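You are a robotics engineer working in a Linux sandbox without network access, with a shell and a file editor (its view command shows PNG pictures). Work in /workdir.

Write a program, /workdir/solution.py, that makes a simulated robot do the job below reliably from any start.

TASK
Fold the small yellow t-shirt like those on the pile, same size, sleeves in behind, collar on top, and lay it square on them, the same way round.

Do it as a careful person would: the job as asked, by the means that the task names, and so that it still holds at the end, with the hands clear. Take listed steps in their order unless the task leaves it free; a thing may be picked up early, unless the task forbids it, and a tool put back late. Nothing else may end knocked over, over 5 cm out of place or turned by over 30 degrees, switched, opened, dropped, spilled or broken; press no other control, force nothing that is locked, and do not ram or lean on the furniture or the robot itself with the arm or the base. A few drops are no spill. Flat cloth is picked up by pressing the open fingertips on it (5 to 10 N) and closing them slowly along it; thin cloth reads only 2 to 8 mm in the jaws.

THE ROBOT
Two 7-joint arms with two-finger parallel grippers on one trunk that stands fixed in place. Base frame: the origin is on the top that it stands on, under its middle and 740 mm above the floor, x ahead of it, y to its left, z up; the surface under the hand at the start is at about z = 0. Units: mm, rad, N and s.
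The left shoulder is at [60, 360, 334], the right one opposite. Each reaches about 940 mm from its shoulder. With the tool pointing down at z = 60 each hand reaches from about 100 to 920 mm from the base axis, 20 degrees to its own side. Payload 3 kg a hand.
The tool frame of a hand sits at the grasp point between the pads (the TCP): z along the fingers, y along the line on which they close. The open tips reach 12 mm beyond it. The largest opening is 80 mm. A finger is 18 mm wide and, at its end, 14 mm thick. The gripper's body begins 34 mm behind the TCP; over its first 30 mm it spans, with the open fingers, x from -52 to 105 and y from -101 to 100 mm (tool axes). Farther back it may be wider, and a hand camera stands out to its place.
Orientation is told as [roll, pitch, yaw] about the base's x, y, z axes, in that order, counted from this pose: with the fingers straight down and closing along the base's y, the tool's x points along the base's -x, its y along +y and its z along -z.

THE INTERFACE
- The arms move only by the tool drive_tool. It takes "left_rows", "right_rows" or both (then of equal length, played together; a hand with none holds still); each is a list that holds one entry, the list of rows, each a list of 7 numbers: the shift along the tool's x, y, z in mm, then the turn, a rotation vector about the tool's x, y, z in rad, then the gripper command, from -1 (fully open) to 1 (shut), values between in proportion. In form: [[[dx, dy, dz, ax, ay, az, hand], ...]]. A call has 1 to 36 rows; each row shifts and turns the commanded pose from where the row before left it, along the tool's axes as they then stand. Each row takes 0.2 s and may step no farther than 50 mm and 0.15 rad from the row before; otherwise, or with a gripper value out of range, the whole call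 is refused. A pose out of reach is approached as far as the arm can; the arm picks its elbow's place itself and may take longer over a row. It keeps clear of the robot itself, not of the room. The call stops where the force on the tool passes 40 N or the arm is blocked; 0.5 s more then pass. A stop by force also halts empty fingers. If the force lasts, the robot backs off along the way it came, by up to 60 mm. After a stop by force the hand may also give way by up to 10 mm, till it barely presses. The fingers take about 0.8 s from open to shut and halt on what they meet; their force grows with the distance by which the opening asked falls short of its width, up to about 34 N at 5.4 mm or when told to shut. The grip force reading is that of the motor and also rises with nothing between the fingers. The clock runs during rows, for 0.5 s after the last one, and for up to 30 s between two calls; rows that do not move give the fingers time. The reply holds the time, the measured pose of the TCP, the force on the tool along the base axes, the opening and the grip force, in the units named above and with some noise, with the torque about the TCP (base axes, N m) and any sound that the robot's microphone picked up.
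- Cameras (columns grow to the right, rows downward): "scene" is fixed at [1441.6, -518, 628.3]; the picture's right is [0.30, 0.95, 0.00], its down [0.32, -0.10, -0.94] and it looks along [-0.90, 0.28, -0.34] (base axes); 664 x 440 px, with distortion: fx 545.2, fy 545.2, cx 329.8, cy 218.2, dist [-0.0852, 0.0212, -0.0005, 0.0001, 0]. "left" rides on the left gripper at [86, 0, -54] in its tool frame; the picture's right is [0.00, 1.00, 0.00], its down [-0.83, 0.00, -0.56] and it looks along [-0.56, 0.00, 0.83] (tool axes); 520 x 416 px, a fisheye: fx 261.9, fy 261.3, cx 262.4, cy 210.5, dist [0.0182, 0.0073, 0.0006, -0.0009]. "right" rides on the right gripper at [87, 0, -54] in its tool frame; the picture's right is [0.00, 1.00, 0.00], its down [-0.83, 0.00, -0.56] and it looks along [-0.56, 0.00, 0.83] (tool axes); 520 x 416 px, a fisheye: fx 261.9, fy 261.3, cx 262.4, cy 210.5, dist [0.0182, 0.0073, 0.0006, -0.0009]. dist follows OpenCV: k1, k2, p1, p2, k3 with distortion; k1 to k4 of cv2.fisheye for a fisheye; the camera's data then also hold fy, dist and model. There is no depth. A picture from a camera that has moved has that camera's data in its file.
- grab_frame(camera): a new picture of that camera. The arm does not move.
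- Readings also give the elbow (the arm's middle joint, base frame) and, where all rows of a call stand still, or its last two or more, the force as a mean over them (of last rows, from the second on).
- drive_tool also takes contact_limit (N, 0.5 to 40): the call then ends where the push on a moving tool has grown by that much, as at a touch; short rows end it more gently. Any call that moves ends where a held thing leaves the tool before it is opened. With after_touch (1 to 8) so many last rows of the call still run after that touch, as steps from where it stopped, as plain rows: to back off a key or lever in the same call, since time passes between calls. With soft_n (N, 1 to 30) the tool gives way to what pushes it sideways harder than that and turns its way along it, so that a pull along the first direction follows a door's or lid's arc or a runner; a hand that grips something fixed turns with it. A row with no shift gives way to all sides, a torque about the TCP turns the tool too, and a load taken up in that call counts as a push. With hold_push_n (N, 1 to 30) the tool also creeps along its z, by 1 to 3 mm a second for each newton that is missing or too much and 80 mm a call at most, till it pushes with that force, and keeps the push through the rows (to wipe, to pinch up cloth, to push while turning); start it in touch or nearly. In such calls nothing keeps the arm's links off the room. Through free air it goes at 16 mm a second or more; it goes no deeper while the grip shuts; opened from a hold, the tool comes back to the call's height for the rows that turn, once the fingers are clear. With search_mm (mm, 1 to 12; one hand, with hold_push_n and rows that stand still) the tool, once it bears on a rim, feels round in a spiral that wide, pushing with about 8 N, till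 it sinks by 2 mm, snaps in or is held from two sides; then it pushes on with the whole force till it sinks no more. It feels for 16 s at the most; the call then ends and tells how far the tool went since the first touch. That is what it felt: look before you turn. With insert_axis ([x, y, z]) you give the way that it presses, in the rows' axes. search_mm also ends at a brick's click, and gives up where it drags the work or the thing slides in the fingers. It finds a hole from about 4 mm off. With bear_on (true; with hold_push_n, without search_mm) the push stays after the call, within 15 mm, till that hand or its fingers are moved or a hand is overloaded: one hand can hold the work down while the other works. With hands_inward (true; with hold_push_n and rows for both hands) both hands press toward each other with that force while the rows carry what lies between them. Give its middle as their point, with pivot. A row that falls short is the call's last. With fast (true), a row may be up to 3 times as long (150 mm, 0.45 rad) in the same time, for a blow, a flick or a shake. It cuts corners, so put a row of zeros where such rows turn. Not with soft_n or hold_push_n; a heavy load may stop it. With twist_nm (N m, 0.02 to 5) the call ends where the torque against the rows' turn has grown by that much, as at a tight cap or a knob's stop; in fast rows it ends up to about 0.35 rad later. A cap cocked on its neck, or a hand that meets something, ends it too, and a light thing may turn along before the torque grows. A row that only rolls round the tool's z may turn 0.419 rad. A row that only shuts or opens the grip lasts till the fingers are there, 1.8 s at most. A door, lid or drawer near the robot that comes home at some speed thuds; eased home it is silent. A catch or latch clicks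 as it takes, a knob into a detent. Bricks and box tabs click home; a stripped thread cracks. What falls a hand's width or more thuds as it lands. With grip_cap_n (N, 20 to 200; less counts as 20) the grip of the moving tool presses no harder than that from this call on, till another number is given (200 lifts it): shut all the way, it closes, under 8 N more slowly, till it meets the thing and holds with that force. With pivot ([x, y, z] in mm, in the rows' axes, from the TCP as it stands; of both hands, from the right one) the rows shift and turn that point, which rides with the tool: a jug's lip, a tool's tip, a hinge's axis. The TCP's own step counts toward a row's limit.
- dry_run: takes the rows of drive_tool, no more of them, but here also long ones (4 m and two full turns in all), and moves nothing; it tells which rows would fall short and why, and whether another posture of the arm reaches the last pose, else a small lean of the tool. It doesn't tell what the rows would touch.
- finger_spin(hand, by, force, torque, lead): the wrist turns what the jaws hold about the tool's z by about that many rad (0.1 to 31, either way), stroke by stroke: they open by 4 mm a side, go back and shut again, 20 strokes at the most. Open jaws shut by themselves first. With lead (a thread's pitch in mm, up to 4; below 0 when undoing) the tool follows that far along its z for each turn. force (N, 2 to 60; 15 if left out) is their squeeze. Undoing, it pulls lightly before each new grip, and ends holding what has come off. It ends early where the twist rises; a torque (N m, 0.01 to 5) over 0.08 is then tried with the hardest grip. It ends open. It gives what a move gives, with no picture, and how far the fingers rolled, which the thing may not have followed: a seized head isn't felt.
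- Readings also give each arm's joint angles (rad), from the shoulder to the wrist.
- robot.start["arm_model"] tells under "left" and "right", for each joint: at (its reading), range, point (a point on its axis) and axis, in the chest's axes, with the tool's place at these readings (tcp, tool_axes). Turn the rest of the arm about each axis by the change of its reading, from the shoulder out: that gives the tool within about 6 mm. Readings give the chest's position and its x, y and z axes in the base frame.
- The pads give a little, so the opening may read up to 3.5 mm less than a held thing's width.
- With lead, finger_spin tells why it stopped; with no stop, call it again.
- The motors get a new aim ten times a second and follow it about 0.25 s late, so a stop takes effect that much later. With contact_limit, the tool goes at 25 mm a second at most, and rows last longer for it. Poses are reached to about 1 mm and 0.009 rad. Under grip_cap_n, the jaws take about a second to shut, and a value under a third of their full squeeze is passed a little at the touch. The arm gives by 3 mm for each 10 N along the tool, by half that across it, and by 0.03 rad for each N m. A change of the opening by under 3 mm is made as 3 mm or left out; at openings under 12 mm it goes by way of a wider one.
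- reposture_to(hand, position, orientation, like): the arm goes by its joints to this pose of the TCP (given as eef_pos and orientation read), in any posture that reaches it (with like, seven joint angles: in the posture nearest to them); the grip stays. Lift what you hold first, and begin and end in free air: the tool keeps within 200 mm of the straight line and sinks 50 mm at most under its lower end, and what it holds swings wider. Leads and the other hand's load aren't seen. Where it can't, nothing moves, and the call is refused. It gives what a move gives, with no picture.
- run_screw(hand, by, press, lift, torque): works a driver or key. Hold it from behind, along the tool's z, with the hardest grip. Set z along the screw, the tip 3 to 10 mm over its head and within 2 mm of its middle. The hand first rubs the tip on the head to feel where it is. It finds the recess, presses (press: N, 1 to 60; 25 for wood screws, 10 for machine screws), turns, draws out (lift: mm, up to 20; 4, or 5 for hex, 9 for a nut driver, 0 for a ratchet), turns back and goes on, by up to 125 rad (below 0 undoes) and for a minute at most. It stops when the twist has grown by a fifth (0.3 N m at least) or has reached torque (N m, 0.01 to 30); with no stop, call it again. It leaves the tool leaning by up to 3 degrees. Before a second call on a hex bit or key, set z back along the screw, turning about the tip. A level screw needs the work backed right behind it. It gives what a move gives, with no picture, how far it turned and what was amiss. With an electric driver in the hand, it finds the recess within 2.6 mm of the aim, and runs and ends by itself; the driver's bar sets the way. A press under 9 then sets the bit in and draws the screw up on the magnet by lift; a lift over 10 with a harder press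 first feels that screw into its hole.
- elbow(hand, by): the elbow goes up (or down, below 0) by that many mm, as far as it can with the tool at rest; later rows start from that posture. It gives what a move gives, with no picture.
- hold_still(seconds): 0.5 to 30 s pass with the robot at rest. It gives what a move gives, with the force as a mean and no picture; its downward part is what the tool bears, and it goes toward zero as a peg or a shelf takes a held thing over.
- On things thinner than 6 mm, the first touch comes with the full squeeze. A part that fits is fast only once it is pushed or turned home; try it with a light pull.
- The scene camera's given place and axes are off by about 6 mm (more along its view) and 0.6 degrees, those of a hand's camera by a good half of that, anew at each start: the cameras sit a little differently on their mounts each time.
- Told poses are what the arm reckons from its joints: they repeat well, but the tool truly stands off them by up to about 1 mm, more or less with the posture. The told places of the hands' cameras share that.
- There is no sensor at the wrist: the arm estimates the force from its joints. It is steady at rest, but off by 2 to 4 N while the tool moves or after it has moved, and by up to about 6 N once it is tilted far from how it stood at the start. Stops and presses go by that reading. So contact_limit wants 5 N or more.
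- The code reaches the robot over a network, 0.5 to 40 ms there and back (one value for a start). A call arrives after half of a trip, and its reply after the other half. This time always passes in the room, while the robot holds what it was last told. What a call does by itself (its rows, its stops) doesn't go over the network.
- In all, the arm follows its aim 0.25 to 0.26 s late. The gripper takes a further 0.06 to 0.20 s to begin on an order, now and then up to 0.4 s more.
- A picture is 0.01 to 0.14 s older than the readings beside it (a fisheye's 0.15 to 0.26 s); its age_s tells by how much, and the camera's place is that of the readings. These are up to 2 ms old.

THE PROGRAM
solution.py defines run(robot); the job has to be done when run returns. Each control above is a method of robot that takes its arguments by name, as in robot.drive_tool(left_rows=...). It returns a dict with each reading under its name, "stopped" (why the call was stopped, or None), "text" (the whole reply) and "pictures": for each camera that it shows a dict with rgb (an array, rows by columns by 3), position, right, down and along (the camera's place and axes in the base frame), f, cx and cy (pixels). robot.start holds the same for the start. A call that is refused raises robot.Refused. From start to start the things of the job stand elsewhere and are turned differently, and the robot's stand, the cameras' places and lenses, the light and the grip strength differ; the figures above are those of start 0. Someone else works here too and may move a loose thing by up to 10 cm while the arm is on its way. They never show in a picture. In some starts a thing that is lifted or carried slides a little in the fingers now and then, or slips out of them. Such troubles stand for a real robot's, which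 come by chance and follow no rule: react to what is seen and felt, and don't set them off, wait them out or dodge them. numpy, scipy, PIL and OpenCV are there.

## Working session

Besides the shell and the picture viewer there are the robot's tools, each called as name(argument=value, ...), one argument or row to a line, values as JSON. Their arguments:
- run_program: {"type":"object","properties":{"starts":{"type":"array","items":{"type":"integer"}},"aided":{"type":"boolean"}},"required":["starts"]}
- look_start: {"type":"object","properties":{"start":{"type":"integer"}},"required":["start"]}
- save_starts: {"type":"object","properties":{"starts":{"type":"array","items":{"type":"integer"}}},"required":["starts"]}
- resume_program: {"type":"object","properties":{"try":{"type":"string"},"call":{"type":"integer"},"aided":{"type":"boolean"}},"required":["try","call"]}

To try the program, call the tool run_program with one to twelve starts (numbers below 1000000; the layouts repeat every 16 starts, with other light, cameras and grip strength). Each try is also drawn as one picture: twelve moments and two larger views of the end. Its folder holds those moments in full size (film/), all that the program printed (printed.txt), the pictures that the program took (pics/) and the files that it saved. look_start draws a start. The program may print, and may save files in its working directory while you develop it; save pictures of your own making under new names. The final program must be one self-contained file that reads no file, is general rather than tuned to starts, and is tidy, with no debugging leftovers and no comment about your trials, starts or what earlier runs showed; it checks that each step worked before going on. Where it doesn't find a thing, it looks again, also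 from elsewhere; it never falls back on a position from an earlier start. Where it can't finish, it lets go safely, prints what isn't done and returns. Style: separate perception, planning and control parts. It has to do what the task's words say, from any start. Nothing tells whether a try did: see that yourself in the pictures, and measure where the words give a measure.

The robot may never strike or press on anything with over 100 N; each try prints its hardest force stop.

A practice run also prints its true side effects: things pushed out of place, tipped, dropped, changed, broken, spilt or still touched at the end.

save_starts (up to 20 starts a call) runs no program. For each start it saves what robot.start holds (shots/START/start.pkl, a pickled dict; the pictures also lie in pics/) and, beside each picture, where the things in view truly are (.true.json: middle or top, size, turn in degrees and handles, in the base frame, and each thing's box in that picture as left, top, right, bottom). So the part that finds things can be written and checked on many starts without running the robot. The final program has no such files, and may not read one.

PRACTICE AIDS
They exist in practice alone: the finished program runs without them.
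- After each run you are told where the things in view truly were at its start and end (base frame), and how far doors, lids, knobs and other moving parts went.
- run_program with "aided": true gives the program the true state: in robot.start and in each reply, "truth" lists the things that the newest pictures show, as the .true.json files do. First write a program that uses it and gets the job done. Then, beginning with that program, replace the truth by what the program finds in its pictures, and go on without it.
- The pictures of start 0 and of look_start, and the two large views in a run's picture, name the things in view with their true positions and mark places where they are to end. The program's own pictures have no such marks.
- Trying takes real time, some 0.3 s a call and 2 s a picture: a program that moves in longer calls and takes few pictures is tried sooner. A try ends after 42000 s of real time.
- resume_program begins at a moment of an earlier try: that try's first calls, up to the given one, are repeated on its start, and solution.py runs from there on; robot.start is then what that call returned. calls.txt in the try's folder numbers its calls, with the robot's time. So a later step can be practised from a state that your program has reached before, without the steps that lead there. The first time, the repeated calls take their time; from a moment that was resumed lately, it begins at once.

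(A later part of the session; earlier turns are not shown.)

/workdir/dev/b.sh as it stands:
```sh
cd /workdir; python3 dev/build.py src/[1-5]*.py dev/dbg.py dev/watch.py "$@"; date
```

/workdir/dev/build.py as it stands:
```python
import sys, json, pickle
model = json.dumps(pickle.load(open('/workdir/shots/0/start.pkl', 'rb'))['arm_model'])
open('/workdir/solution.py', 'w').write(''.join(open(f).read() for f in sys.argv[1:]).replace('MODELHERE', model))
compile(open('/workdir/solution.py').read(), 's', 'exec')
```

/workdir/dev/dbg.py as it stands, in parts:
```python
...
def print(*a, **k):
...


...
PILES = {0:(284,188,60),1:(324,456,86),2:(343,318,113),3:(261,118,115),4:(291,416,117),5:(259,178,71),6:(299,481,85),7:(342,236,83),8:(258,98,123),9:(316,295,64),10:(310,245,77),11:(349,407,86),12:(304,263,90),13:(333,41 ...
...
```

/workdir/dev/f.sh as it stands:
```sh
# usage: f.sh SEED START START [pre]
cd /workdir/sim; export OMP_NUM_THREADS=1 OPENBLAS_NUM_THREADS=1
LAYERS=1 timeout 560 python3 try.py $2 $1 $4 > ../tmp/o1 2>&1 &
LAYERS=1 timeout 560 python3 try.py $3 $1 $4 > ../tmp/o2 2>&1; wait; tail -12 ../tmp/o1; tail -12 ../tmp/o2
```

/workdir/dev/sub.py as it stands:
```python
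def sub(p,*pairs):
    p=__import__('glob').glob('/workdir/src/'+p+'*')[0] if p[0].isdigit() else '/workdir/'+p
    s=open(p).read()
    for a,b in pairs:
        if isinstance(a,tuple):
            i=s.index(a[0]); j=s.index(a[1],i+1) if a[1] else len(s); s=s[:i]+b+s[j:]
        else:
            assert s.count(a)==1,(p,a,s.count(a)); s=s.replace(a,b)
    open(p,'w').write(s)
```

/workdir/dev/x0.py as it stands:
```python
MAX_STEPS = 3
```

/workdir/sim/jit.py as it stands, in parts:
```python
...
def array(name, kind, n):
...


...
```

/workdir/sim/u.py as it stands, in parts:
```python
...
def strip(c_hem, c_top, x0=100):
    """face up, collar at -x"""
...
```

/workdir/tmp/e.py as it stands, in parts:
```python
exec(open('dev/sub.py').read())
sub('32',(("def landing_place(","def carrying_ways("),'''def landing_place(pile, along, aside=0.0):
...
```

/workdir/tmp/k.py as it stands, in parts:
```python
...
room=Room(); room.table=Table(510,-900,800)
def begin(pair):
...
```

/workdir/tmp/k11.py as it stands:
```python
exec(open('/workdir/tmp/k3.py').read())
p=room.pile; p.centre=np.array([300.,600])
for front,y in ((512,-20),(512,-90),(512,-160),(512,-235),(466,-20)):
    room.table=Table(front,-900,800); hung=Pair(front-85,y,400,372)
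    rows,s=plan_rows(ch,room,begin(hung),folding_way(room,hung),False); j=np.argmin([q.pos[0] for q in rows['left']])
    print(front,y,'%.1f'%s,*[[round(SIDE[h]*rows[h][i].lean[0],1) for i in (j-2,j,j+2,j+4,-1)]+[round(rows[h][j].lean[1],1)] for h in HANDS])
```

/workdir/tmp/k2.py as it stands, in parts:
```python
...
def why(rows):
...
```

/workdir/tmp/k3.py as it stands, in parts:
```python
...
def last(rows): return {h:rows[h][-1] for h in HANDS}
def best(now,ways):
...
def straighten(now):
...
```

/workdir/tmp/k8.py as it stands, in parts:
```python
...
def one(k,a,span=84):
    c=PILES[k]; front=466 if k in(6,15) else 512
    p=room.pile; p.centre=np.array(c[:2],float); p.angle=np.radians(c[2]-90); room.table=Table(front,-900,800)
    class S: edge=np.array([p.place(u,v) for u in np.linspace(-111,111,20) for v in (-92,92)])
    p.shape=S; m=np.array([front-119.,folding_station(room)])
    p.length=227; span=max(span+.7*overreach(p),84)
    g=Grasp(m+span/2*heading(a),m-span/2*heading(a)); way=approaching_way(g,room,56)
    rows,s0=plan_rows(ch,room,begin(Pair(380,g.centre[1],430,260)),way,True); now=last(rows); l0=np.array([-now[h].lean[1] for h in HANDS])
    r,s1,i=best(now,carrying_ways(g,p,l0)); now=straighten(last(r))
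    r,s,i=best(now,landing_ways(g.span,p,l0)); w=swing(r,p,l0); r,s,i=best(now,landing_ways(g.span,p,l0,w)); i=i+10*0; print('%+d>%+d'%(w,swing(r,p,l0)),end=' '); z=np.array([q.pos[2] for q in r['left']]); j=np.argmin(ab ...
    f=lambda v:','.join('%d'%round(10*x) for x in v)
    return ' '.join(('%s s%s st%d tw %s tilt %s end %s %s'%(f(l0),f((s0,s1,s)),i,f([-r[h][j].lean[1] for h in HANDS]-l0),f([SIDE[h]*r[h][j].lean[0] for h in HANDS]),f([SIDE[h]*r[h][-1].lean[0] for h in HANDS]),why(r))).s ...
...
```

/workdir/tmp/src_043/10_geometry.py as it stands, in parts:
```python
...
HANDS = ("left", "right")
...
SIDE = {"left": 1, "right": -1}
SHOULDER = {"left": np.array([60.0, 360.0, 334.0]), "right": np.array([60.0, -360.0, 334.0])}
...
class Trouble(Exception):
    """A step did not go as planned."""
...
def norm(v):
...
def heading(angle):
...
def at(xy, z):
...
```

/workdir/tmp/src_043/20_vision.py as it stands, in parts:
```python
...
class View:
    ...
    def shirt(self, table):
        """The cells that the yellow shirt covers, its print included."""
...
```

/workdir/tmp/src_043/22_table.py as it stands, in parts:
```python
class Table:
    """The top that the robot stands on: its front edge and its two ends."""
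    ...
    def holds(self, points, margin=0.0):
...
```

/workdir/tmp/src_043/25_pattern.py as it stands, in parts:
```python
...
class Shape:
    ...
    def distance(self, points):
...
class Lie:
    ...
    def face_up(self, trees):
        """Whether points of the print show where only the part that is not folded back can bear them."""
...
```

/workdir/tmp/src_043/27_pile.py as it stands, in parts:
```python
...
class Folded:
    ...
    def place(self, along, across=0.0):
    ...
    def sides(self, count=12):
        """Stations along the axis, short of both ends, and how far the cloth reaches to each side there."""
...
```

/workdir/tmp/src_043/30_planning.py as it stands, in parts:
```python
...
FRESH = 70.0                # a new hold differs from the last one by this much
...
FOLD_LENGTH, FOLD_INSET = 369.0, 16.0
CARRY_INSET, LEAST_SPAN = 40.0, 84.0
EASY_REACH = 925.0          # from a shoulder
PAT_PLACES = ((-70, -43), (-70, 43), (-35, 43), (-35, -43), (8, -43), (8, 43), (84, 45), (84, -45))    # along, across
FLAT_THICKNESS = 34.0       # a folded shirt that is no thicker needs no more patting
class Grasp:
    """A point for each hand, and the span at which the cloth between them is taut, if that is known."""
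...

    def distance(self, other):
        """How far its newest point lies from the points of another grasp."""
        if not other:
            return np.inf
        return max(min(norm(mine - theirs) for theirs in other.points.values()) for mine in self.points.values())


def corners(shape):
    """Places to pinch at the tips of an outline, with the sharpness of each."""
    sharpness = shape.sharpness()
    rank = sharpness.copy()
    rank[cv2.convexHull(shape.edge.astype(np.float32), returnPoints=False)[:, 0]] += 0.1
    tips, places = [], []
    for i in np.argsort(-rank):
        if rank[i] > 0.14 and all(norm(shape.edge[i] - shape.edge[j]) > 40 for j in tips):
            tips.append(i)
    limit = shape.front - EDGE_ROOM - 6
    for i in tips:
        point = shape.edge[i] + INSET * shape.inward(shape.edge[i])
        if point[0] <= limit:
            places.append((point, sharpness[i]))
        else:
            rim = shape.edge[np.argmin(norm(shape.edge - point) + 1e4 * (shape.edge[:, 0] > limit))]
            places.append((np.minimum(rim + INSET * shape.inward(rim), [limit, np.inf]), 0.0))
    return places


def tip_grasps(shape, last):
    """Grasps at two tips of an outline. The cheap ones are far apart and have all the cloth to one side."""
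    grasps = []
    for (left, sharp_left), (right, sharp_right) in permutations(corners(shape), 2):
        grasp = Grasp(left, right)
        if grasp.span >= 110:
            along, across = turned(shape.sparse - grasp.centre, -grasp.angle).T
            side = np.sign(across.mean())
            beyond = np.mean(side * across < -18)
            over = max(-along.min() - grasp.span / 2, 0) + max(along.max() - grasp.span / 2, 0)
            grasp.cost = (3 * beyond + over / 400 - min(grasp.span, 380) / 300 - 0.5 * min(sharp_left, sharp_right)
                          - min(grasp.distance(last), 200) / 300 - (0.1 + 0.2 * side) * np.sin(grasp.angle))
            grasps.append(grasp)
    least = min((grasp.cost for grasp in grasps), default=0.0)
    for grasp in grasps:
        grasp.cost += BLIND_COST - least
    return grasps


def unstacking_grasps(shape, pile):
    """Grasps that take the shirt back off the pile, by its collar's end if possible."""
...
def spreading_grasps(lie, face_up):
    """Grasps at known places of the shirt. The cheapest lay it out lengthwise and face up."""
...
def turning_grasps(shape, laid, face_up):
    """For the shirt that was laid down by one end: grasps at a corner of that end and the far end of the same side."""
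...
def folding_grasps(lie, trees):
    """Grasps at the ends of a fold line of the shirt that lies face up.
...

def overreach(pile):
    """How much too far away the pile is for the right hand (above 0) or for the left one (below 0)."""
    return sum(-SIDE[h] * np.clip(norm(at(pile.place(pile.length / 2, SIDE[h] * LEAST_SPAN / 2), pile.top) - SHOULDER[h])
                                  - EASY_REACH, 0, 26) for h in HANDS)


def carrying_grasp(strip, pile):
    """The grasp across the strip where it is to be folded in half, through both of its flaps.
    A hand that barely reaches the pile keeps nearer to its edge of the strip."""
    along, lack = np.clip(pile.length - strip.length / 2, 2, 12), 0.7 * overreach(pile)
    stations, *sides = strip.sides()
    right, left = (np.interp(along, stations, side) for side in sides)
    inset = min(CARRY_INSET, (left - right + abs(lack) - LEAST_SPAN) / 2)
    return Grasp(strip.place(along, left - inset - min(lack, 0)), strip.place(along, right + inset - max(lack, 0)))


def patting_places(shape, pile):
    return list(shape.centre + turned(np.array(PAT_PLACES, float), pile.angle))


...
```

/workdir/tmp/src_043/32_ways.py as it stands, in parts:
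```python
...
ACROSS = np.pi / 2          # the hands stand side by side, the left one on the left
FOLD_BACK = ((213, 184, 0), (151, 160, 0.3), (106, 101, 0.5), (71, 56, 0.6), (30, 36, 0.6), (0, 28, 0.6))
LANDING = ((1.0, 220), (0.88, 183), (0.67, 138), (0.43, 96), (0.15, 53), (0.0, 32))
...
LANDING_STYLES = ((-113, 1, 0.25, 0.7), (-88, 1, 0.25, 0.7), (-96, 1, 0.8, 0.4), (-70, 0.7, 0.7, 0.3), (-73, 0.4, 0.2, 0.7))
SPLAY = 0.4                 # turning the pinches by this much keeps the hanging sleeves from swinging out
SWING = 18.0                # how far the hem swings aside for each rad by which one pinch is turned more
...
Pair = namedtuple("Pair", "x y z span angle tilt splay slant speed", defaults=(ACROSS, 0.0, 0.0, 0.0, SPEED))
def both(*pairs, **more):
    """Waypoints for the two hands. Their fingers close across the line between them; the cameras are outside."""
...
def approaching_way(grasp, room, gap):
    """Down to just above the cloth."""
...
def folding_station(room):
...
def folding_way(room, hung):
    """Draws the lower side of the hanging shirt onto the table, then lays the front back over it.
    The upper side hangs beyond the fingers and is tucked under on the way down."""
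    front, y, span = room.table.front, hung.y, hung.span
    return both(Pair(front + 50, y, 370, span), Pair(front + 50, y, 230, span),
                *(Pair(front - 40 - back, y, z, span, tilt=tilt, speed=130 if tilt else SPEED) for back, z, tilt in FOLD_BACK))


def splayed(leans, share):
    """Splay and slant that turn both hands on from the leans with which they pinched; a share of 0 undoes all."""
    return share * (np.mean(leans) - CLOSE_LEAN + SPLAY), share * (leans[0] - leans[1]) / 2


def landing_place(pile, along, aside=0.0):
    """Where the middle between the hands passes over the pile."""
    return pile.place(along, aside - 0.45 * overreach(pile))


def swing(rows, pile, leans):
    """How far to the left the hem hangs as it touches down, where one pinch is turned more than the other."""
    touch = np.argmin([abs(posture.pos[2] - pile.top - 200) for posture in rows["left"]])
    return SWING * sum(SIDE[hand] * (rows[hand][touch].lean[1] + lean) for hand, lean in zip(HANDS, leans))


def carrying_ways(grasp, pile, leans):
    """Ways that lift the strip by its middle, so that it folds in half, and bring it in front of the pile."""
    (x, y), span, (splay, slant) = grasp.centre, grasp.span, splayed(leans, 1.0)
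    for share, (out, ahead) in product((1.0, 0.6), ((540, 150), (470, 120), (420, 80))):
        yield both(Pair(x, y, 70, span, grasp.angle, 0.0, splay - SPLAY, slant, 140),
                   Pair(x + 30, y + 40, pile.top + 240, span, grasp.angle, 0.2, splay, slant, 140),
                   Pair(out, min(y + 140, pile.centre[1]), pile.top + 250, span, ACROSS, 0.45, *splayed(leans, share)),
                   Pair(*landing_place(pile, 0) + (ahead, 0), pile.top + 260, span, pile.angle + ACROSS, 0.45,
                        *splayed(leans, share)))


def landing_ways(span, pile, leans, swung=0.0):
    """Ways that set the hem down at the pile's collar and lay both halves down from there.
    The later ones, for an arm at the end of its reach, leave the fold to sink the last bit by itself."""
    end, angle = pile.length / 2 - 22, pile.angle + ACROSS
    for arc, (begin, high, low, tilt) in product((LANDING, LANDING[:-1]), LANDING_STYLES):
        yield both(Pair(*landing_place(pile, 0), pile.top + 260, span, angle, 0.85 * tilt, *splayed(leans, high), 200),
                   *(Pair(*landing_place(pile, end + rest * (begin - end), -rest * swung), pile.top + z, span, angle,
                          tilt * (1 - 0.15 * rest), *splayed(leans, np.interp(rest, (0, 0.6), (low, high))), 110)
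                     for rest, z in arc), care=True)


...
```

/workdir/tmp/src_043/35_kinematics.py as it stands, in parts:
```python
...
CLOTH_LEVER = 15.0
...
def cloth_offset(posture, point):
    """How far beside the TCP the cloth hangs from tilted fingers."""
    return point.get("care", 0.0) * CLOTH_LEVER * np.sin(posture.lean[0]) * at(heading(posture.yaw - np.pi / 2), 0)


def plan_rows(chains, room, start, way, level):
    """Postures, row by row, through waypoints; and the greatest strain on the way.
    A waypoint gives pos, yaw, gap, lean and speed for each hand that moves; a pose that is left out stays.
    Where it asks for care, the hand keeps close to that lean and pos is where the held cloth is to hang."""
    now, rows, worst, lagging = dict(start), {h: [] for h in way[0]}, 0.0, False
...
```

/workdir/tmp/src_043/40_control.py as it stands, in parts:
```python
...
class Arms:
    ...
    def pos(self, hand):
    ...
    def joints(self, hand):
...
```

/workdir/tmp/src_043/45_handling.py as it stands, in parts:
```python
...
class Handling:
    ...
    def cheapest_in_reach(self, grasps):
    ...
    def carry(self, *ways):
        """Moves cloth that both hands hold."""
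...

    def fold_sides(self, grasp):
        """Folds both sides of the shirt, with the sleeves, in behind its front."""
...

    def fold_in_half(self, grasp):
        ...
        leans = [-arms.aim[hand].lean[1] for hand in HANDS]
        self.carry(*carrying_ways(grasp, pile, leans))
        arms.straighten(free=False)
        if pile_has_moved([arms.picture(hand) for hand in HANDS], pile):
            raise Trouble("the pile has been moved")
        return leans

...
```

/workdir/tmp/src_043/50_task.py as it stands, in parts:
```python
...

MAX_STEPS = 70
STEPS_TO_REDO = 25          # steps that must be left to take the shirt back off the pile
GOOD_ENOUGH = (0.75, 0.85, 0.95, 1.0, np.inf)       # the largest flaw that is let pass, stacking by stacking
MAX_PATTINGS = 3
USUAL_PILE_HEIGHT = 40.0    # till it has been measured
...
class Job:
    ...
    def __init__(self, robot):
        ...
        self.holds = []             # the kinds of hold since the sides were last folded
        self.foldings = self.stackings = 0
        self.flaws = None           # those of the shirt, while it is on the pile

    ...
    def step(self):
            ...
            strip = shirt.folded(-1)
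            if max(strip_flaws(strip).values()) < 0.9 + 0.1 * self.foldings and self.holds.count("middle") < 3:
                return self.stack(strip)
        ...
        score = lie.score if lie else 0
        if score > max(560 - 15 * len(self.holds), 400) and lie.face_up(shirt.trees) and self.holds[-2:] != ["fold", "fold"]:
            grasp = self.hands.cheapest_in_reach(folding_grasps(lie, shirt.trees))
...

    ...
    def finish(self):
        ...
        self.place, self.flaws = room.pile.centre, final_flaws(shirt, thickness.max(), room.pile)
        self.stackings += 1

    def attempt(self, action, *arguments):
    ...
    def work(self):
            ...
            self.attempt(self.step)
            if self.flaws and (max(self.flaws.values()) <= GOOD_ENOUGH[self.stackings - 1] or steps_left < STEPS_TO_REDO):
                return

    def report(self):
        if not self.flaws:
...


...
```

```bash
cd /workdir && cat > tmp/e1.py <<'EOF'
exec(open('dev/sub.py').read())
sub('30',
("CARRY_INSET, LEAST_SPAN = 40.0, 84.0","CARRY_INSET, LEAST_SPAN = 46.0, 79.0"),
(('    def distance(self, other):','def corners'),'''    def novelty(self, other):
        """How far each of its points lies from the points of another grasp."""
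        if not other:
            return [np.inf]
        return [min(norm(mine - theirs) for theirs in other.points.values()) for mine in self.points.values()]


'''),
("min(grasp.distance(last), 200) / 300","min(max(grasp.novelty(last)), 200) / 300"),
(('def overreach','def patting_places'),'''def carrying_grasp(strip, pile):
    """The grasp across the strip where it is to be folded in half, through both of its flaps."""
    along = np.clip(pile.length - strip.length / 2, 2, 12)
    stations, *sides = strip.sides()
    right, left = (np.interp(along, stations, side) for side in sides)
    inset = min(CARRY_INSET, (left - right - LEAST_SPAN) / 2)
    return Grasp(strip.place(along, left - inset), strip.place(along, right + inset))


'''),
("EASY_REACH = 925.0          # from a shoulder\n",""))
sub('32',
("SPLAY = 0.4 ","EASY_REACH = 925.0          # from a shoulder\nSPLAY = 0.4 "),
("FOLD_BACK = ((213, 184, 0), (151,","FOLD_TURN = (213, 184)      # how far back and how high the hands turn round as they fold the sides\nFOLD_BACK = ((151,"),
(('    return both(Pair(front + 50, y, 370','def splayed'),'''    return (both(Pair(front + 50, y, 370, span), Pair(front + 50, y, 230, span))
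            + both(Pair(front - 40 - FOLD_TURN[0], y, FOLD_TURN[1], span), hanging=True)
            + both(*(Pair(front - 40 - back, y, z, span, tilt=tilt, speed=130) for back, z, tilt in FOLD_BACK)))


'''),
(('def landing_place','def swing'),'''def overreach(pile):
    """How much too far away the pile is for the right hand (above 0) or for the left one (below 0)."""
    return sum(-SIDE[h] * np.clip(norm(at(pile.place(pile.length / 2, SIDE[h] * LEAST_SPAN / 2), pile.top) - SHOULDER[h])
                                  - EASY_REACH, 0, 26) for h in HANDS)


def landing_place(pile, along, aside=0.0):
    """Where the middle between the hands passes over the pile. A hand that barely reaches is spared some way."""
    return pile.place(along, aside - np.interp(along, (-100, 70), (0.15, 0.45)) * overreach(pile))


'''),
("end, angle = pile.length / 2 - 22, pile.angle + ACROSS","end, angle = pile.length / 2 - 26 - 0.25 * abs(overreach(pile)), pile.angle + ACROSS"),
("for rest, z in arc), care=True)","for rest, z in arc), care=True, hanging=True)"))
sub('35',
('return point.get("care", 0.0) * CLOTH_LEVER','return point.get("hanging", False) * CLOTH_LEVER'),
("    Where it asks for care, the hand keeps close to that lean and pos is where the held cloth is to hang.","    With care the hand keeps close to that lean; with hanging, pos is where the held cloth is to hang."))
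sub('50',
(("MAX_STEPS = 70","MAX_PATTINGS"),'''MAX_STEPS = 100
STEPS_TO_REDO = 35          # steps that must be left to take the shirt back off the pile
GOOD_ENOUGH = ((1, 4), (0.75, 1.0))     # the largest flaw that is let pass grows from stacking to stacking
'''),
("        self.foldings = self.stackings = 0\n",'''        self.kept = 0               # holds in a row that kept a point of the hold before
        self.foldings = 0           # since the last stacking
        self.stackings = 0
'''),
("< 0.9 + 0.1 * self.foldings","< 0.85 + 0.1 * self.foldings"),
(("        if score > max(560","    def fold_sides"),'''        flat = score > max(560 - 15 * len(self.holds), 400) and lie.face_up(shirt.trees)
        if flat and not self.twisted() and self.holds[-2:] != ["fold", "fold"]:
            grasp = self.hands.cheapest_in_reach(folding_grasps(lie, shirt.trees))
            if grasp:
                return self.fold_sides(grasp)
        return self.spread(shirt, lie if score > 120 else None)

    def twisted(self):
        """Whether folds keep failing, so that the shirt should hang from its shoulders before the next one."""
        return self.foldings >= 2 and "top" not in self.holds and len(self.holds) < 6

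    def spread(self, shirt, lie):
        """Takes the most promising hold. Holds that have not helped lately give way to others."""
        grasps = tip_grasps(shirt.shape, self.last) + unstacking_grasps(shirt.shape, self.room.pile)
        if lie:
            grasps += spreading_grasps(lie, lie.face_up(shirt.trees))
        if self.last and self.last.kind in ("top", "hem"):
            grasps += turning_grasps(shirt.shape, self.last, shirt.shows_print)
        for grasp in grasps:
            novelty = grasp.novelty(self.last)
            grasp.cost += (2 * (max(novelty) < FRESH) + (self.kept >= 3 and min(novelty) < FRESH)
                           + 0.4 * self.holds[-4:].count(grasp.kind) - 2 * (grasp.kind == "top" and self.twisted())
                           + self.random.uniform(0, 0.08 * min(len(self.holds), 10)))
        grasp = self.hands.cheapest_in_reach(grasps)
        if not grasp:
            raise Trouble("no two corners of the shirt are within reach")
        self.holds.append(grasp.kind)
        self.kept = self.kept + 1 if min(grasp.novelty(self.last)) < FRESH else 0
        self.last = Grasp(*grasp.points.values())
        self.last = self.hands.spread(grasp)
        self.place = self.last.centre

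'''),
("        self.stackings += 1\n","        self.stackings, self.foldings = self.stackings + 1, 0\n"),
(("            if self.flaws and (max(","    def report"),'''            if self.flaws and (max(self.flaws.values()) <= np.interp(self.stackings, *GOOD_ENOUGH) or steps_left < STEPS_TO_REDO):
                return

'''))
EOF
python3 tmp/e1.py; sed -i 's/span=max(span+.7\*overreach(p),84)/span=LEAST_SPAN/' tmp/k8.py; head -20 tmp/k.py; bash dev/b.sh dev/x1.py; time python3 tmp/k8.py pass
```

```text
exec(open('/workdir/dev/off.py').read())
import pickle
st=pickle.load(open('/workdir/shots/0/start.pkl','rb'))
ch={h:Chain(h,st['arm_model'][h],np.array([0,0,334.])) for h in HANDS}
room=Room(); room.table=Table(510,-900,800)
def begin(pair):
    w=both(pair)[0]; o={}
    for h in HANDS:
        f=leaning(w[h]['yaw'],w[h]['lean']); q=ch[h].upright(w[h]['pos'],f,w[h]['yaw'])
        o[h]=Posture(w[h]['pos'],w[h]['yaw'],np.array(w[h]['lean']),f,0,q,ch[h].body(q[None])[2][0])
    return o
if __name__=='__main__':
  for span in (180,250,350):
    for y in (0,-100,-180,-260,-340):
        out=[]
        for low,tilt in ((24,0),(30,.3),(45,.3),(55,.6),(30,-.3)):
            best=None
            for back in (250,220,200,185,170,150,130):
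                way=both(Pair(565,y,290,span),Pair(back+155,y,120,span,tilt=tilt/2),Pair(back+50,y,low+30,span,tilt=tilt,speed=150),Pair(back,y,low,span,tilt=tilt,speed=150))
                rows,s=plan_rows(ch,room,begin(Pair(425,y,400,span)),way,False)
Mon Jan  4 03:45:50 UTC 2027
-7>-7 +0>+0 0 3,7 s1,1,5 st0 tw 4,0 tilt 8,7 end 7,5 r-q5@16/26          7,1 s7,6,4 st0 tw 4,4 tilt 9,7 end 6,6 r-q5@14/25          0
-2>-3 +0>+0 1 2,7 s6,4,6 st0 tw 4,2 tilt 6,10 end 7,5 r-q5@16/28         7,2 s5,4,5 st0 tw 4,3 tilt 6,10 end 7,3 r-trunk@9/26       0
+3>+3 +7>+6 2 2,7 s5,4,5 st0 tw 2,4 tilt 12,6 end 7,5 l-limit@8/28       7,2 s6,3,6 st0 tw 0,4 tilt 13,6 end 7,3 l-limit@11/33      0
+9>+9 +13>+13 3 3,7 s2,1,6 st0 tw -1,4 tilt 14,6 end 7,6 l-limit@12/34     7,0 s8,8,8 st1 tw -4,4 tilt 14,6 end 7,3 l-limit@16/37     0
+0>+0 +4>+4 4 2,7 s6,4,5 st0 tw 4,4 tilt 11,8 end 7,2 r-stretch@27/28    7,2 s5,4,5 st0 tw 1,4 tilt 13,9 end 7,0 l-limit@5/29       0
-4>-4 +5>+5 5 3,7 s1,1,5 st0 tw 3,0 tilt 12,6 end 7,7 r-q5@17/27         7,1 s7,7,5 st0 tw 1,4 tilt 12,6 end 7,5 l-limit@11/33      0
-8>-7 -1>-1 6 1,8 s6,6,8 st0 tw 4,0 tilt 6,10 end 7,4 r-trunk@11/28      7,1 s7,8,5 st0 tw 4,3 tilt 6,10 end 7,3 l-gap@11/29        0
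-2>-3 +2>+2 7 3,7 s2,4,3 st0 tw 4,2 tilt 9,7 end 7,5 r-q5@12/25          7,2 s5,3,5 st0 tw 3,4 tilt 10,6 end 7,6 l-limit@9/26       0
+11>+10 +16>+15 8 3,6 s2,2,7 st0 tw -2,4 tilt 14,6 end 8,5 l-limit@16/36     7,1 s9,7,9 st0 tw -4,4 tilt 14,6 end 8,2 l-limit@18/38     0
-7>-6 +0>+0 9 3,7 s3,5,5 st0 tw 4,0 tilt 6,10 end 7,6 r-q5@11/28         7,2 s6,2,5 st0 tw 4,3 tilt 6,10 end 7,7 r-q5@12/27         0
-4>-4 +1>+1 10 3,7 s2,4,4 st0 tw 4,1 tilt 10,7 end 7,5 r-q5@15/25         8,2 s5,3,5 st0 tw 3,4 tilt 11,7 end 7,6 l-limit@9/26       0
-2>-2 +0>+0 11 2,7 s6,4,5 st0 tw 4,3 tilt 6,8 end 7,6 r-q5@14/27          7,2 s5,3,4 st0 tw 4,4 tilt 6,8 end 7,5 l-gap@9/26          0
-1>-1 +6>+6 12 2,7 s4,4,5 st0 tw 3,2 tilt 12,7 end 7,6 r-q5@15/28         7,2 s5,2,6 st0 tw 1,4 tilt 13,6 end 7,7 l-ground@23/31     0
-8>-8 +0>+0 13 2,7 s6,5,5 st0 tw 4,-1 tilt 6,9 end 7,6 r-q5@6/27          7,2 s5,3,5 st0 tw 4,4 tilt 6,9 end 7,7 l-gap@9/27          0
-2>-2 +3>+3 14 3,7 s1,4,4 st0 tw 3,2 tilt 11,7 end 7,6 r-q5@13/25         8,2 s6,3,5 st0 tw 2,4 tilt 12,6 end 7,6 l-limit@11/29      0
-6>-7 +2>+2 15 1,8 s6,6,9 st1 tw 4,0 tilt 6,9 end 7,1 r-stretch@30/31     7,1 s7,8,8 st1 tw 4,5 tilt 7,10 end 7,0 r-stretch@30/33    26
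real	0m11.924s
user	0m11.985s
sys	0m0.043s
```

```bash
cd /workdir && grep -n -A14 "^  U span" runs/043_start72/log.txt | cut -c1-200 | head -60; grep STRIP runs/043_start72/log.txt | cut -c150-400
```

```text
145:  U span 96 angle -2
146-   truth [[337, -449, 2], [459, -460, 5], [333, -119, 14], [440, -147, 1]] neck [392, -32, 2] open 0.52 top 25.0
147-   ~ plan 1.05 level r limit 25/30 [ 342. -252.   78.] [ 0.3 -0.   0.   3.   0.1  0.3  0.3]
148-   nip #159 t=365.9 real=2870 l: [437, -254, 20] F[0.5, -1.1, 3.9] w6.1 r: [342, -251, 18] F[0.0, -0.9, 7.4] w6.7
149-   ~ plan 1.02  r limit 3/48 [ 343. -250.   79.] [ 1.2  0.1 -0.5  3.   1.2 -0.1 -0.4]
150-   ~ plan 1.02  r limit 3/49 [ 343. -250.   79.] [ 1.2  0.1 -0.5  3.   1.2 -0.1 -0.4]
151-   ~ plan 1.38  r limit 45/59 [ 415. -168.  291.] [ 1.8 -1.7 -1.2  2.7  1.7 -0.7 -3.5]
152-   ~ plan 1.02  r limit 3/52 [ 343. -250.   79.] [ 1.2  0.1 -0.5  3.   1.2 -0.1 -0.4]
153-   ~ plan 1.02  r limit 3/49 [ 343. -250.   79.] [ 1.2  0.1 -0.5  3.   1.2 -0.1 -0.4]
154-   ~ plan 1.38  r limit 45/59 [ 415. -168.  291.] [ 1.8 -1.7 -1.2  2.7  1.7 -0.7 -3.5]
155-   !! short #160 {'left': ([527.0, -100.0, 289.0], [452.0, -235.0, 176.0], [0.6, 1.0, 0.5, 1.0, 0.2, 1.5, -2.3]), 'right': ([484.0, -185.0, 289.0], [357.0, -232.0, 168.0], [2.8, 0.8, -1.8, 3.0, 1.
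156-       ['right hand out of reach, approached as far as the arm can: row 9 (row 9: joint 4 at its end (1 is at the shoulder); short by 8.0 mm and 0.017 rad)', "left joints allow a turn about the to
157-Letting go because a move fell short
158-   putdown pulls  #160 t=370.2 real=2924 l: [452, -235, 176] F[0.6, -0.5, -1.2] w5.9 r: [357, -232, 168] F[-2.8, 1.0, -0.3] w6.1
159-   ~ plan 1.69  r q3 8/9 [ 357. -232.  330.] [ 2.5  1.  -2.2  2.6  0.4  1.5 -0. ]
--
345:  U span 84 angle 179
346-   truth [[433, -30, 2], [388, -49, 2], [460, -374, 1], [331, -376, 7]] neck [394, -460, 2] open 0.5 top 22.0
347-   nip #443 t=1011.5 real=6630 l: [349, -250, 18] F[0.9, -1.1, 3.6] w7.7 r: [433, -251, 19] F[0.2, -1.9, 6.7] w5.0
348-   ~ elbow right t 1019.9 [1.0, 0.3, -0.5, 1.9, 1.0, 1.7, -1.7]
349-   size leans [ 0.51 -0.53] [-0.51 -0.96]
350-   SWING 12
351-   let go #450 t=1028.8 real=6780 l: [325, 184, 74] F[1.1, -3.4, 0.5] w6.7 r: [370, 114, 76] F[-0.6, -1.7, -1.2] w4.7
352-   stacked #452 t=1030.3 real=6792
353-   RELIEF 36/39@-35,37 w190 cr66
354-   RELIEF 30/30@-35,29 w192 cr38
355-   FINAL {'turned': 0.23, 'size': 0.35, 'edges': 0.7, 'sticks': 0.22, 'flat': 0.36, 'creased': 0.43, 'square': 0.45, 'collar': 0.14}
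356-   size 223 x 192 widths [193. 193. 191. 185. 176. 175.] fill 0.911 bulge 3 collar 3 turn 1.9 from [-114. -110.] to [110.  83.]
357-   size true c [-86, -105] [108, -87] [99, 79] [-102, 77] H [-99, -62] [-53, 18] [-36, 0] [-36, 33] N [-99, -12] top 72
358-   truth [[209, -8, 44], [204, 84, 51], [228, 79, 54], [210, 106, 66]] neck [181, 34, 43] open 0.28 top 72.0
359-The shirt lies folded on the pile.
162., 170., 176., 176., 178.]), 'collar', np.float64(-13.0), 'print', array([-31.,   2.]), 'at', array([ 394., -243.]), np.float64(-92.0))

[156., 156., 158., 158., 156.]), 'collar', np.float64(-10.0), 'print', array([-34.,  -8.]), 'at', array([ 394., -255.]), np.float64(89.0))
```

```bash
cd /workdir && cat > tmp/k12.py <<'EOF'
exec(open('/workdir/tmp/k3.py').read())
def cw(grasp, pile, leans, d1, d2, sl=1):
    (x, y), span, (splay, slant) = grasp.centre, grasp.span, splayed(leans, 1.0)
    for share, (out, ahead) in product((1.0, 0.6), ((540, 150), (470, 120), (420, 80))):
        yield both(Pair(x+d1[0], y+d1[1], 70, span, grasp.angle, 0.0, splay - SPLAY, slant, 140),
                   Pair(x + d2[0], y + d2[1], pile.top + 240, span, grasp.angle, 0.2, splay, slant, 140),
                   Pair(out, min(y + 140, pile.centre[1]), pile.top + 250, span, ACROSS, 0.45, *splayed(leans, share)),
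                   Pair(*landing_place(pile, 0) + (ahead, 0), pile.top + 260, span, pile.angle + ACROSS, 0.45,
                        *splayed(leans, share)))
for k in (3,8,2):
  c=PILES[k]; front=512
  p=room.pile; p.centre=np.array(c[:2],float); p.angle=np.radians(c[2]-90); room.table=Table(front,-900,800)
  class S: edge=np.array([p.place(u,v) for u in np.linspace(-111,111,20) for v in (-92,92)])
  p.shape=S; p.length=227
  for dy in (0,-15):
   for a in (0,np.pi):
    m=np.array([front-119.,folding_station(room)+dy]); span=84
    g=Grasp(m+span/2*heading(a),m-span/2*heading(a)); way=approaching_way(g,room,56)
    way.append({h: dict(point,pos=point["pos"]-[0,0,22]) for h,point in way[-1].items()})
    rows,s0=plan_rows(ch,room,begin(Pair(380,g.centre[1],430,260)),way,True); now=last(rows); l0=np.array([-now[h].lean[1] for h in HANDS])
    o=[]
    for d1,d2 in (((0,0),(30,40)),((15,10),(70,60)),((20,0),(100,40))):
        r,s,i=best(now,cw(g,p,l0,d1,d2)); o.append('%.2f/%d %s q6min %.1f'%(s,i,why(r),min(q.joints[5] for q in r['right'])))
    print(k,m.round(),round(a),'%.2f'%s0,why(rows),l0.round(1),*o,sep=' | ')
EOF
python3 tmp/k12.py
```

```text
3 | [ 393. -214.] | 0 | 0.86 | r-limit@26/29 | [0.7 0.1] | 0.79/0 r-limit@1/40 q6min 0.0 | 0.66/0 r-limit@0/41 q6min 0.0 | 0.66/0 r-limit@0/41 q6min 0.0
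3 | [ 393. -214.] | 3 | 0.11 | l-gap@15/24 | [0.3 0.6] | 0.10/0 l-q6@13/31 q6min 1.0 | 0.12/0 l-q6@14/32 q6min 1.0 | 0.23/0 l-limit@10/32 q6min 1.0
3 | [ 393. -229.] | 0 | 0.88 | r-limit@26/33 | [0.7 0.1] | 0.63/0 r-limit@3/41 q6min 0.1 | 0.47/0 r-q3@31/40 q6min 0.1 | 0.52/0 r-q3@31/41 q6min 0.1
3 | [ 393. -229.] | 3 | 0.17 | l-gap@15/24 | [0.3 0.6] | 0.11/0 l-q6@13/31 q6min 1.0 | 0.11/0 l-q6@14/32 q6min 1.0 | 0.27/0 l-gap@10/32 q6min 1.0
8 | [ 393. -238.] | 0 | 0.93 | r-limit@24/32 | [0.7 0.1] | 0.73/0 r-limit@3/35 q6min 0.0 | 0.58/0 r-limit@3/39 q6min 0.1 | 0.50/0 r-limit@4/39 q6min 0.1
8 | [ 393. -238.] | 3 | 0.16 | l-gap@14/24 | [0.3 0.6] | 0.22/0 l-limit@30/31 q6min 1.0 | 0.19/0 l-limit@31/32 q6min 1.0 | 0.23/0 l-q3@10/32 q6min 1.0
8 | [ 393. -253.] | 0 | 1.07 | r-limit@24/32 | [0.6 0.1] | 0.67/0 r-limit@3/36 q6min 0.1 | 0.63/0 r-limit@4/36 q6min 0.1 | 0.58/0 r-limit@6/36 q6min 0.1
8 | [ 393. -253.] | 3 | 0.21 | l-gap@15/24 | [0.3 0.5] | 0.19/0 l-limit@30/31 q6min 0.9 | 0.13/0 l-limit@31/32 q6min 0.9 | 0.25/0 l-q3@10/32 q6min 1.0
2 | [393. -50.] | 0 | 0.72 | l-gap@24/25 | [0.7 0.2] | 0.30/0 l-gap@0/31 q6min 0.3 | 0.33/0 l-gap@0/32 q6min 0.3 | 0.34/0 l-gap@0/32 q6min 0.3
2 | [393. -50.] | 3 | 0.58 | l-gap@24/26 | [0.2 0.7] | 0.54/0 l-q3@27/36 q6min 1.2 | 0.67/0 l-q3@28/34 q6min 1.2 | 0.71/0 l-gap@0/33 q6min 1.2
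2 | [393. -65.] | 0 | 0.70 | l-gap@24/25 | [0.7 0.2] | 0.30/0 r-stretch@30/31 q6min 0.3 | 0.31/0 l-gap@0/32 q6min 0.3 | 0.37/0 r-stretch@31/32 q6min 0.3
2 | [393. -65.] | 3 | 0.46 | l-gap@24/25 | [0.2 0.7] | 0.47/0 l-q3@26/32 q6min 1.2 | 0.60/0 l-q3@28/33 q6min 1.2 | 0.64/0 l-q3@32/33 q6min 1.2
```

```bash
cd /workdir && cat > tmp/e2.py <<'EOF'
exec(open('dev/sub.py').read())
sub('32',("yield both(Pair(x, y, 70, span","yield both(Pair(x + 15, y + 10, 70, span"),("Pair(x + 30, y + 40, pile.top + 240","Pair(x + 70, y + 60, pile.top + 240"))
sub('45',("""        self.carry(*carrying_ways(grasp, pile, leans))
""","""        arms.straighten(free=False)
        self.carry(*carrying_ways(grasp, pile, leans))
"""))
EOF
python3 tmp/e2.py; bash dev/b.sh dev/x0.py && timeout 500 bash dev/f.sh 1 6 2>&1 | tail -8; bash dev/b.sh dev/x1.py; python3 tmp/k11.py; cat > tmp/k13.py <<'EOF'
exec(open('/workdir/tmp/k3.py').read())
p=room.pile; p.centre=np.array([300.,600])
for front,y in ((512,-20),(512,-160),(466,-20)):
    room.table=Table(front,-900,800); hung=Pair(front-85,y,400,372)
    rows,s=plan_rows(ch,room,begin(hung),folding_way(room,hung),False)
    print(front,y,[round(front-40-min(q.pos[0] for q in rows[h])) for h in HANDS])
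EOF
python3 tmp/k13.py
```

```text
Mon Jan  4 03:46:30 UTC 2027
Not done: the shirt does not lie folded on the pile. real 7
calls 41 time 79 real 7
Not done: the shirt does not lie folded on the pile. real 7
calls 49 time 82 real 7
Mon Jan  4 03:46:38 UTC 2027
512 -20 0.6 [np.float64(0.2), np.float64(0.3), np.float64(0.3), np.float64(0.4), np.float64(0.6), np.float64(0.3)] [np.float64(0.3), np.float64(0.4), np.float64(0.4), np.float64(0.4), np.float64(0.6), np.float64(0.4)]
512 -90 0.6 [np.float64(0.1), np.float64(0.1), np.float64(0.2), np.float64(0.3), np.float64(0.6), np.float64(0.2)] [np.float64(0.4), np.float64(0.6), np.float64(0.7), np.float64(0.5), np.float64(0.6), np.float64(0.0)]
512 -160 0.7 [np.float64(0.0), np.float64(0.0), np.float64(0.1), np.float64(0.3), np.float64(0.6), np.float64(0.0)] [np.float64(0.4), np.float64(0.6), np.float64(0.7), np.float64(0.6), np.float64(0.6), np.float64(0.0)]
512 -235 0.6 [np.float64(0.0), np.float64(0.0), np.float64(0.2), np.float64(0.4), np.float64(0.6), np.float64(0.0)] [np.float64(0.5), np.float64(0.7), np.float64(0.7), np.float64(0.5), np.float64(0.6), np.float64(0.1)]
466 -20 0.6 [np.float64(0.3), np.float64(0.4), np.float64(0.4), np.float64(0.4), np.float64(0.6), np.float64(0.4)] [np.float64(0.3), np.float64(0.4), np.float64(0.6), np.float64(0.5), np.float64(0.6), np.float64(0.4)]
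512 -20 [209, 208]
512 -160 [213, 205]
466 -20 [208, 207]
```

```bash
cd /workdir && cat > tmp/r3.py <<'EOF'
import sys,glob,re,numpy as np
num=lambda s:[float(x) for x in re.findall(r'-?\d+\.?\d*',re.sub(r'np.float\d+','',s))]
R=[]
for d in sum([sorted(glob.glob('/workdir/runs/'+g+'*')) for g in sys.argv[1].split(',')],[]):
    for l in open(d+'/log.txt'):
        t=l.split()
        if t and t[0]=='table': front=float(t[1])
        if t and t[0]=='STRIP' and 'inf' not in l:
            S=num(l[l.index('}'):]); R.append((front<490,S[-1]>0,S[-2],'%s L%-2d y%4d a%+d len %d W %s c%+d p%+d x%d'%(d[-11:].replace('_start',':'),int(d.split('start')[1])%16,S[-2],S[-1],S[0],[int(v) for v in S[2:7]],S[7],S[9],front-S[-3])))
for r in sorted(R): print(r[-1])
EOF
python3 tmp/r3.py 043
```

```text
043:72 L8  y-243 a-92 len 428 W [162, 170, 176, 176, 178] c-13 p+2 x120
043:67 L3  y-221 a-91 len 452 W [166, 164, 170, 174, 174] c-8 p-5 x120
043:67 L3  y-212 a-92 len 450 W [160, 172, 180, 182, 186] c-7 p+0 x122
043:69 L5  y-168 a-92 len 436 W [164, 166, 168, 176, 178] c-4 p-5 x119
043:78 L14 y-115 a-92 len 429 W [164, 168, 168, 176, 176] c-13 p-4 x118
043:76 L12 y -78 a-91 len 443 W [170, 168, 170, 174, 176] c+1 p-6 x122
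043:73 L9  y -75 a-91 len 435 W [158, 160, 164, 162, 164] c-5 p-7 x120
043:76 L12 y -73 a-91 len 436 W [168, 160, 170, 178, 180] c+20 p-4 x125
043:65 L1  y -12 a-90 len 440 W [168, 168, 172, 172, 174] c-1 p-6 x122
043:72 L8  y-255 a+89 len 438 W [156, 156, 158, 158, 156] c-10 p-8 x120
043:75 L11 y -35 a+90 len 430 W [152, 154, 154, 160, 162] c+0 p-4 x120
043:77 L13 y -33 a+91 len 433 W [174, 172, 176, 172, 170] c-2 p-9 x122
043:65 L1  y -30 a+91 len 438 W [164, 160, 162, 166, 170] c-1 p+2 x119
043:75 L11 y -28 a+90 len 433 W [156, 152, 156, 156, 156] c+0 p-2 x120
043:79 L15 y -31 a-90 len 428 W [166, 162, 176, 194, 198] c+10 p-6 x129
043:79 L15 y -23 a-90 len 405 W [168, 150, 166, 184, 182] c+14 p-27 x130
043:79 L15 y -20 a-94 len 439 W [167, 170, 177, 196, 205] c+5 p-10 x123
043:79 L15 y -19 a-90 len 410 W [168, 160, 180, 192, 188] c+16 p-26 x128
043:79 L15 y -18 a-92 len 409 W [160, 148, 188, 196, 196] c+4 p-24 x125
043:79 L15 y  -9 a-90 len 434 W [168, 168, 176, 180, 178] c+7 p-11 x122
043:79 L15 y  -9 a-90 len 441 W [168, 164, 176, 178, 180] c+13 p-10 x124
043:70 L6  y -40 a+90 len 428 W [174, 168, 176, 178, 178] c-13 p+12 x127
043:79 L15 y -37 a+89 len 426 W [192, 184, 184, 180, 168] c-11 p-5 x115
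043:95 L15 y -33 a+89 len 442 W [170, 164, 166, 166, 168] c-13 p-7 x122
043:70 L6  y -31 a+90 len 422 W [174, 172, 178, 178, 178] c+1 p-8 x123
043:95 L15 y -31 a+91 len 428 W [164, 166, 168, 168, 168] c-2 p-9 x118
043:95 L15 y -31 a+91 len 432 W [170, 172, 176, 182, 178] c-4 p-12 x122
043:70 L6  y -30 a+91 len 429 W [172, 176, 178, 180, 176] c-11 p-18 x121
043:95 L15 y -30 a+91 len 430 W [162, 166, 172, 174, 174] c+0 p-9 x120
043:95 L15 y -25 a+90 len 435 W [170, 166, 170, 168, 166] c+0 p-10 x122
```

```bash
cd /workdir && cat > tmp/e2.py <<'EOF'
exec(open('dev/sub.py').read())
sub('32',("FOLD_TURN = (213, 184)      # how far back and how high the hands turn round as they fold the sides\n",
"TURN_BACK, TURN_HEIGHT, NEAREST_TURN = 255.0, 184.0, 216.0      # where the hands turn round as they fold the sides\n"),
("both(Pair(front - 40 - FOLD_TURN[0], y, FOLD_TURN[1], span), hanging=True)","both(Pair(max(front - TURN_BACK, NEAREST_TURN), y, TURN_HEIGHT, span), hanging=True)"),
("FOLD_BACK = ((151, 160, 0.3), (106, 101, 0.5), (71, 56, 0.6), (30, 36, 0.6), (0, 28, 0.6))","FOLD_BACK = ((191, 160, 0.3), (146, 101, 0.5), (111, 56, 0.6), (70, 36, 0.6), (40, 28, 0.6))    # from the edge, height, tilt"),
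("Pair(front - 40 - back, y, z","Pair(front - back, y, z"))
EOF
python3 tmp/e2.py; bash dev/b.sh dev/x1.py; python3 tmp/k13.py
```

```text
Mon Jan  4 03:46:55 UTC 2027
512 -20 [211, 210]
512 -160 [215, 207]
466 -20 [205, 204]
```

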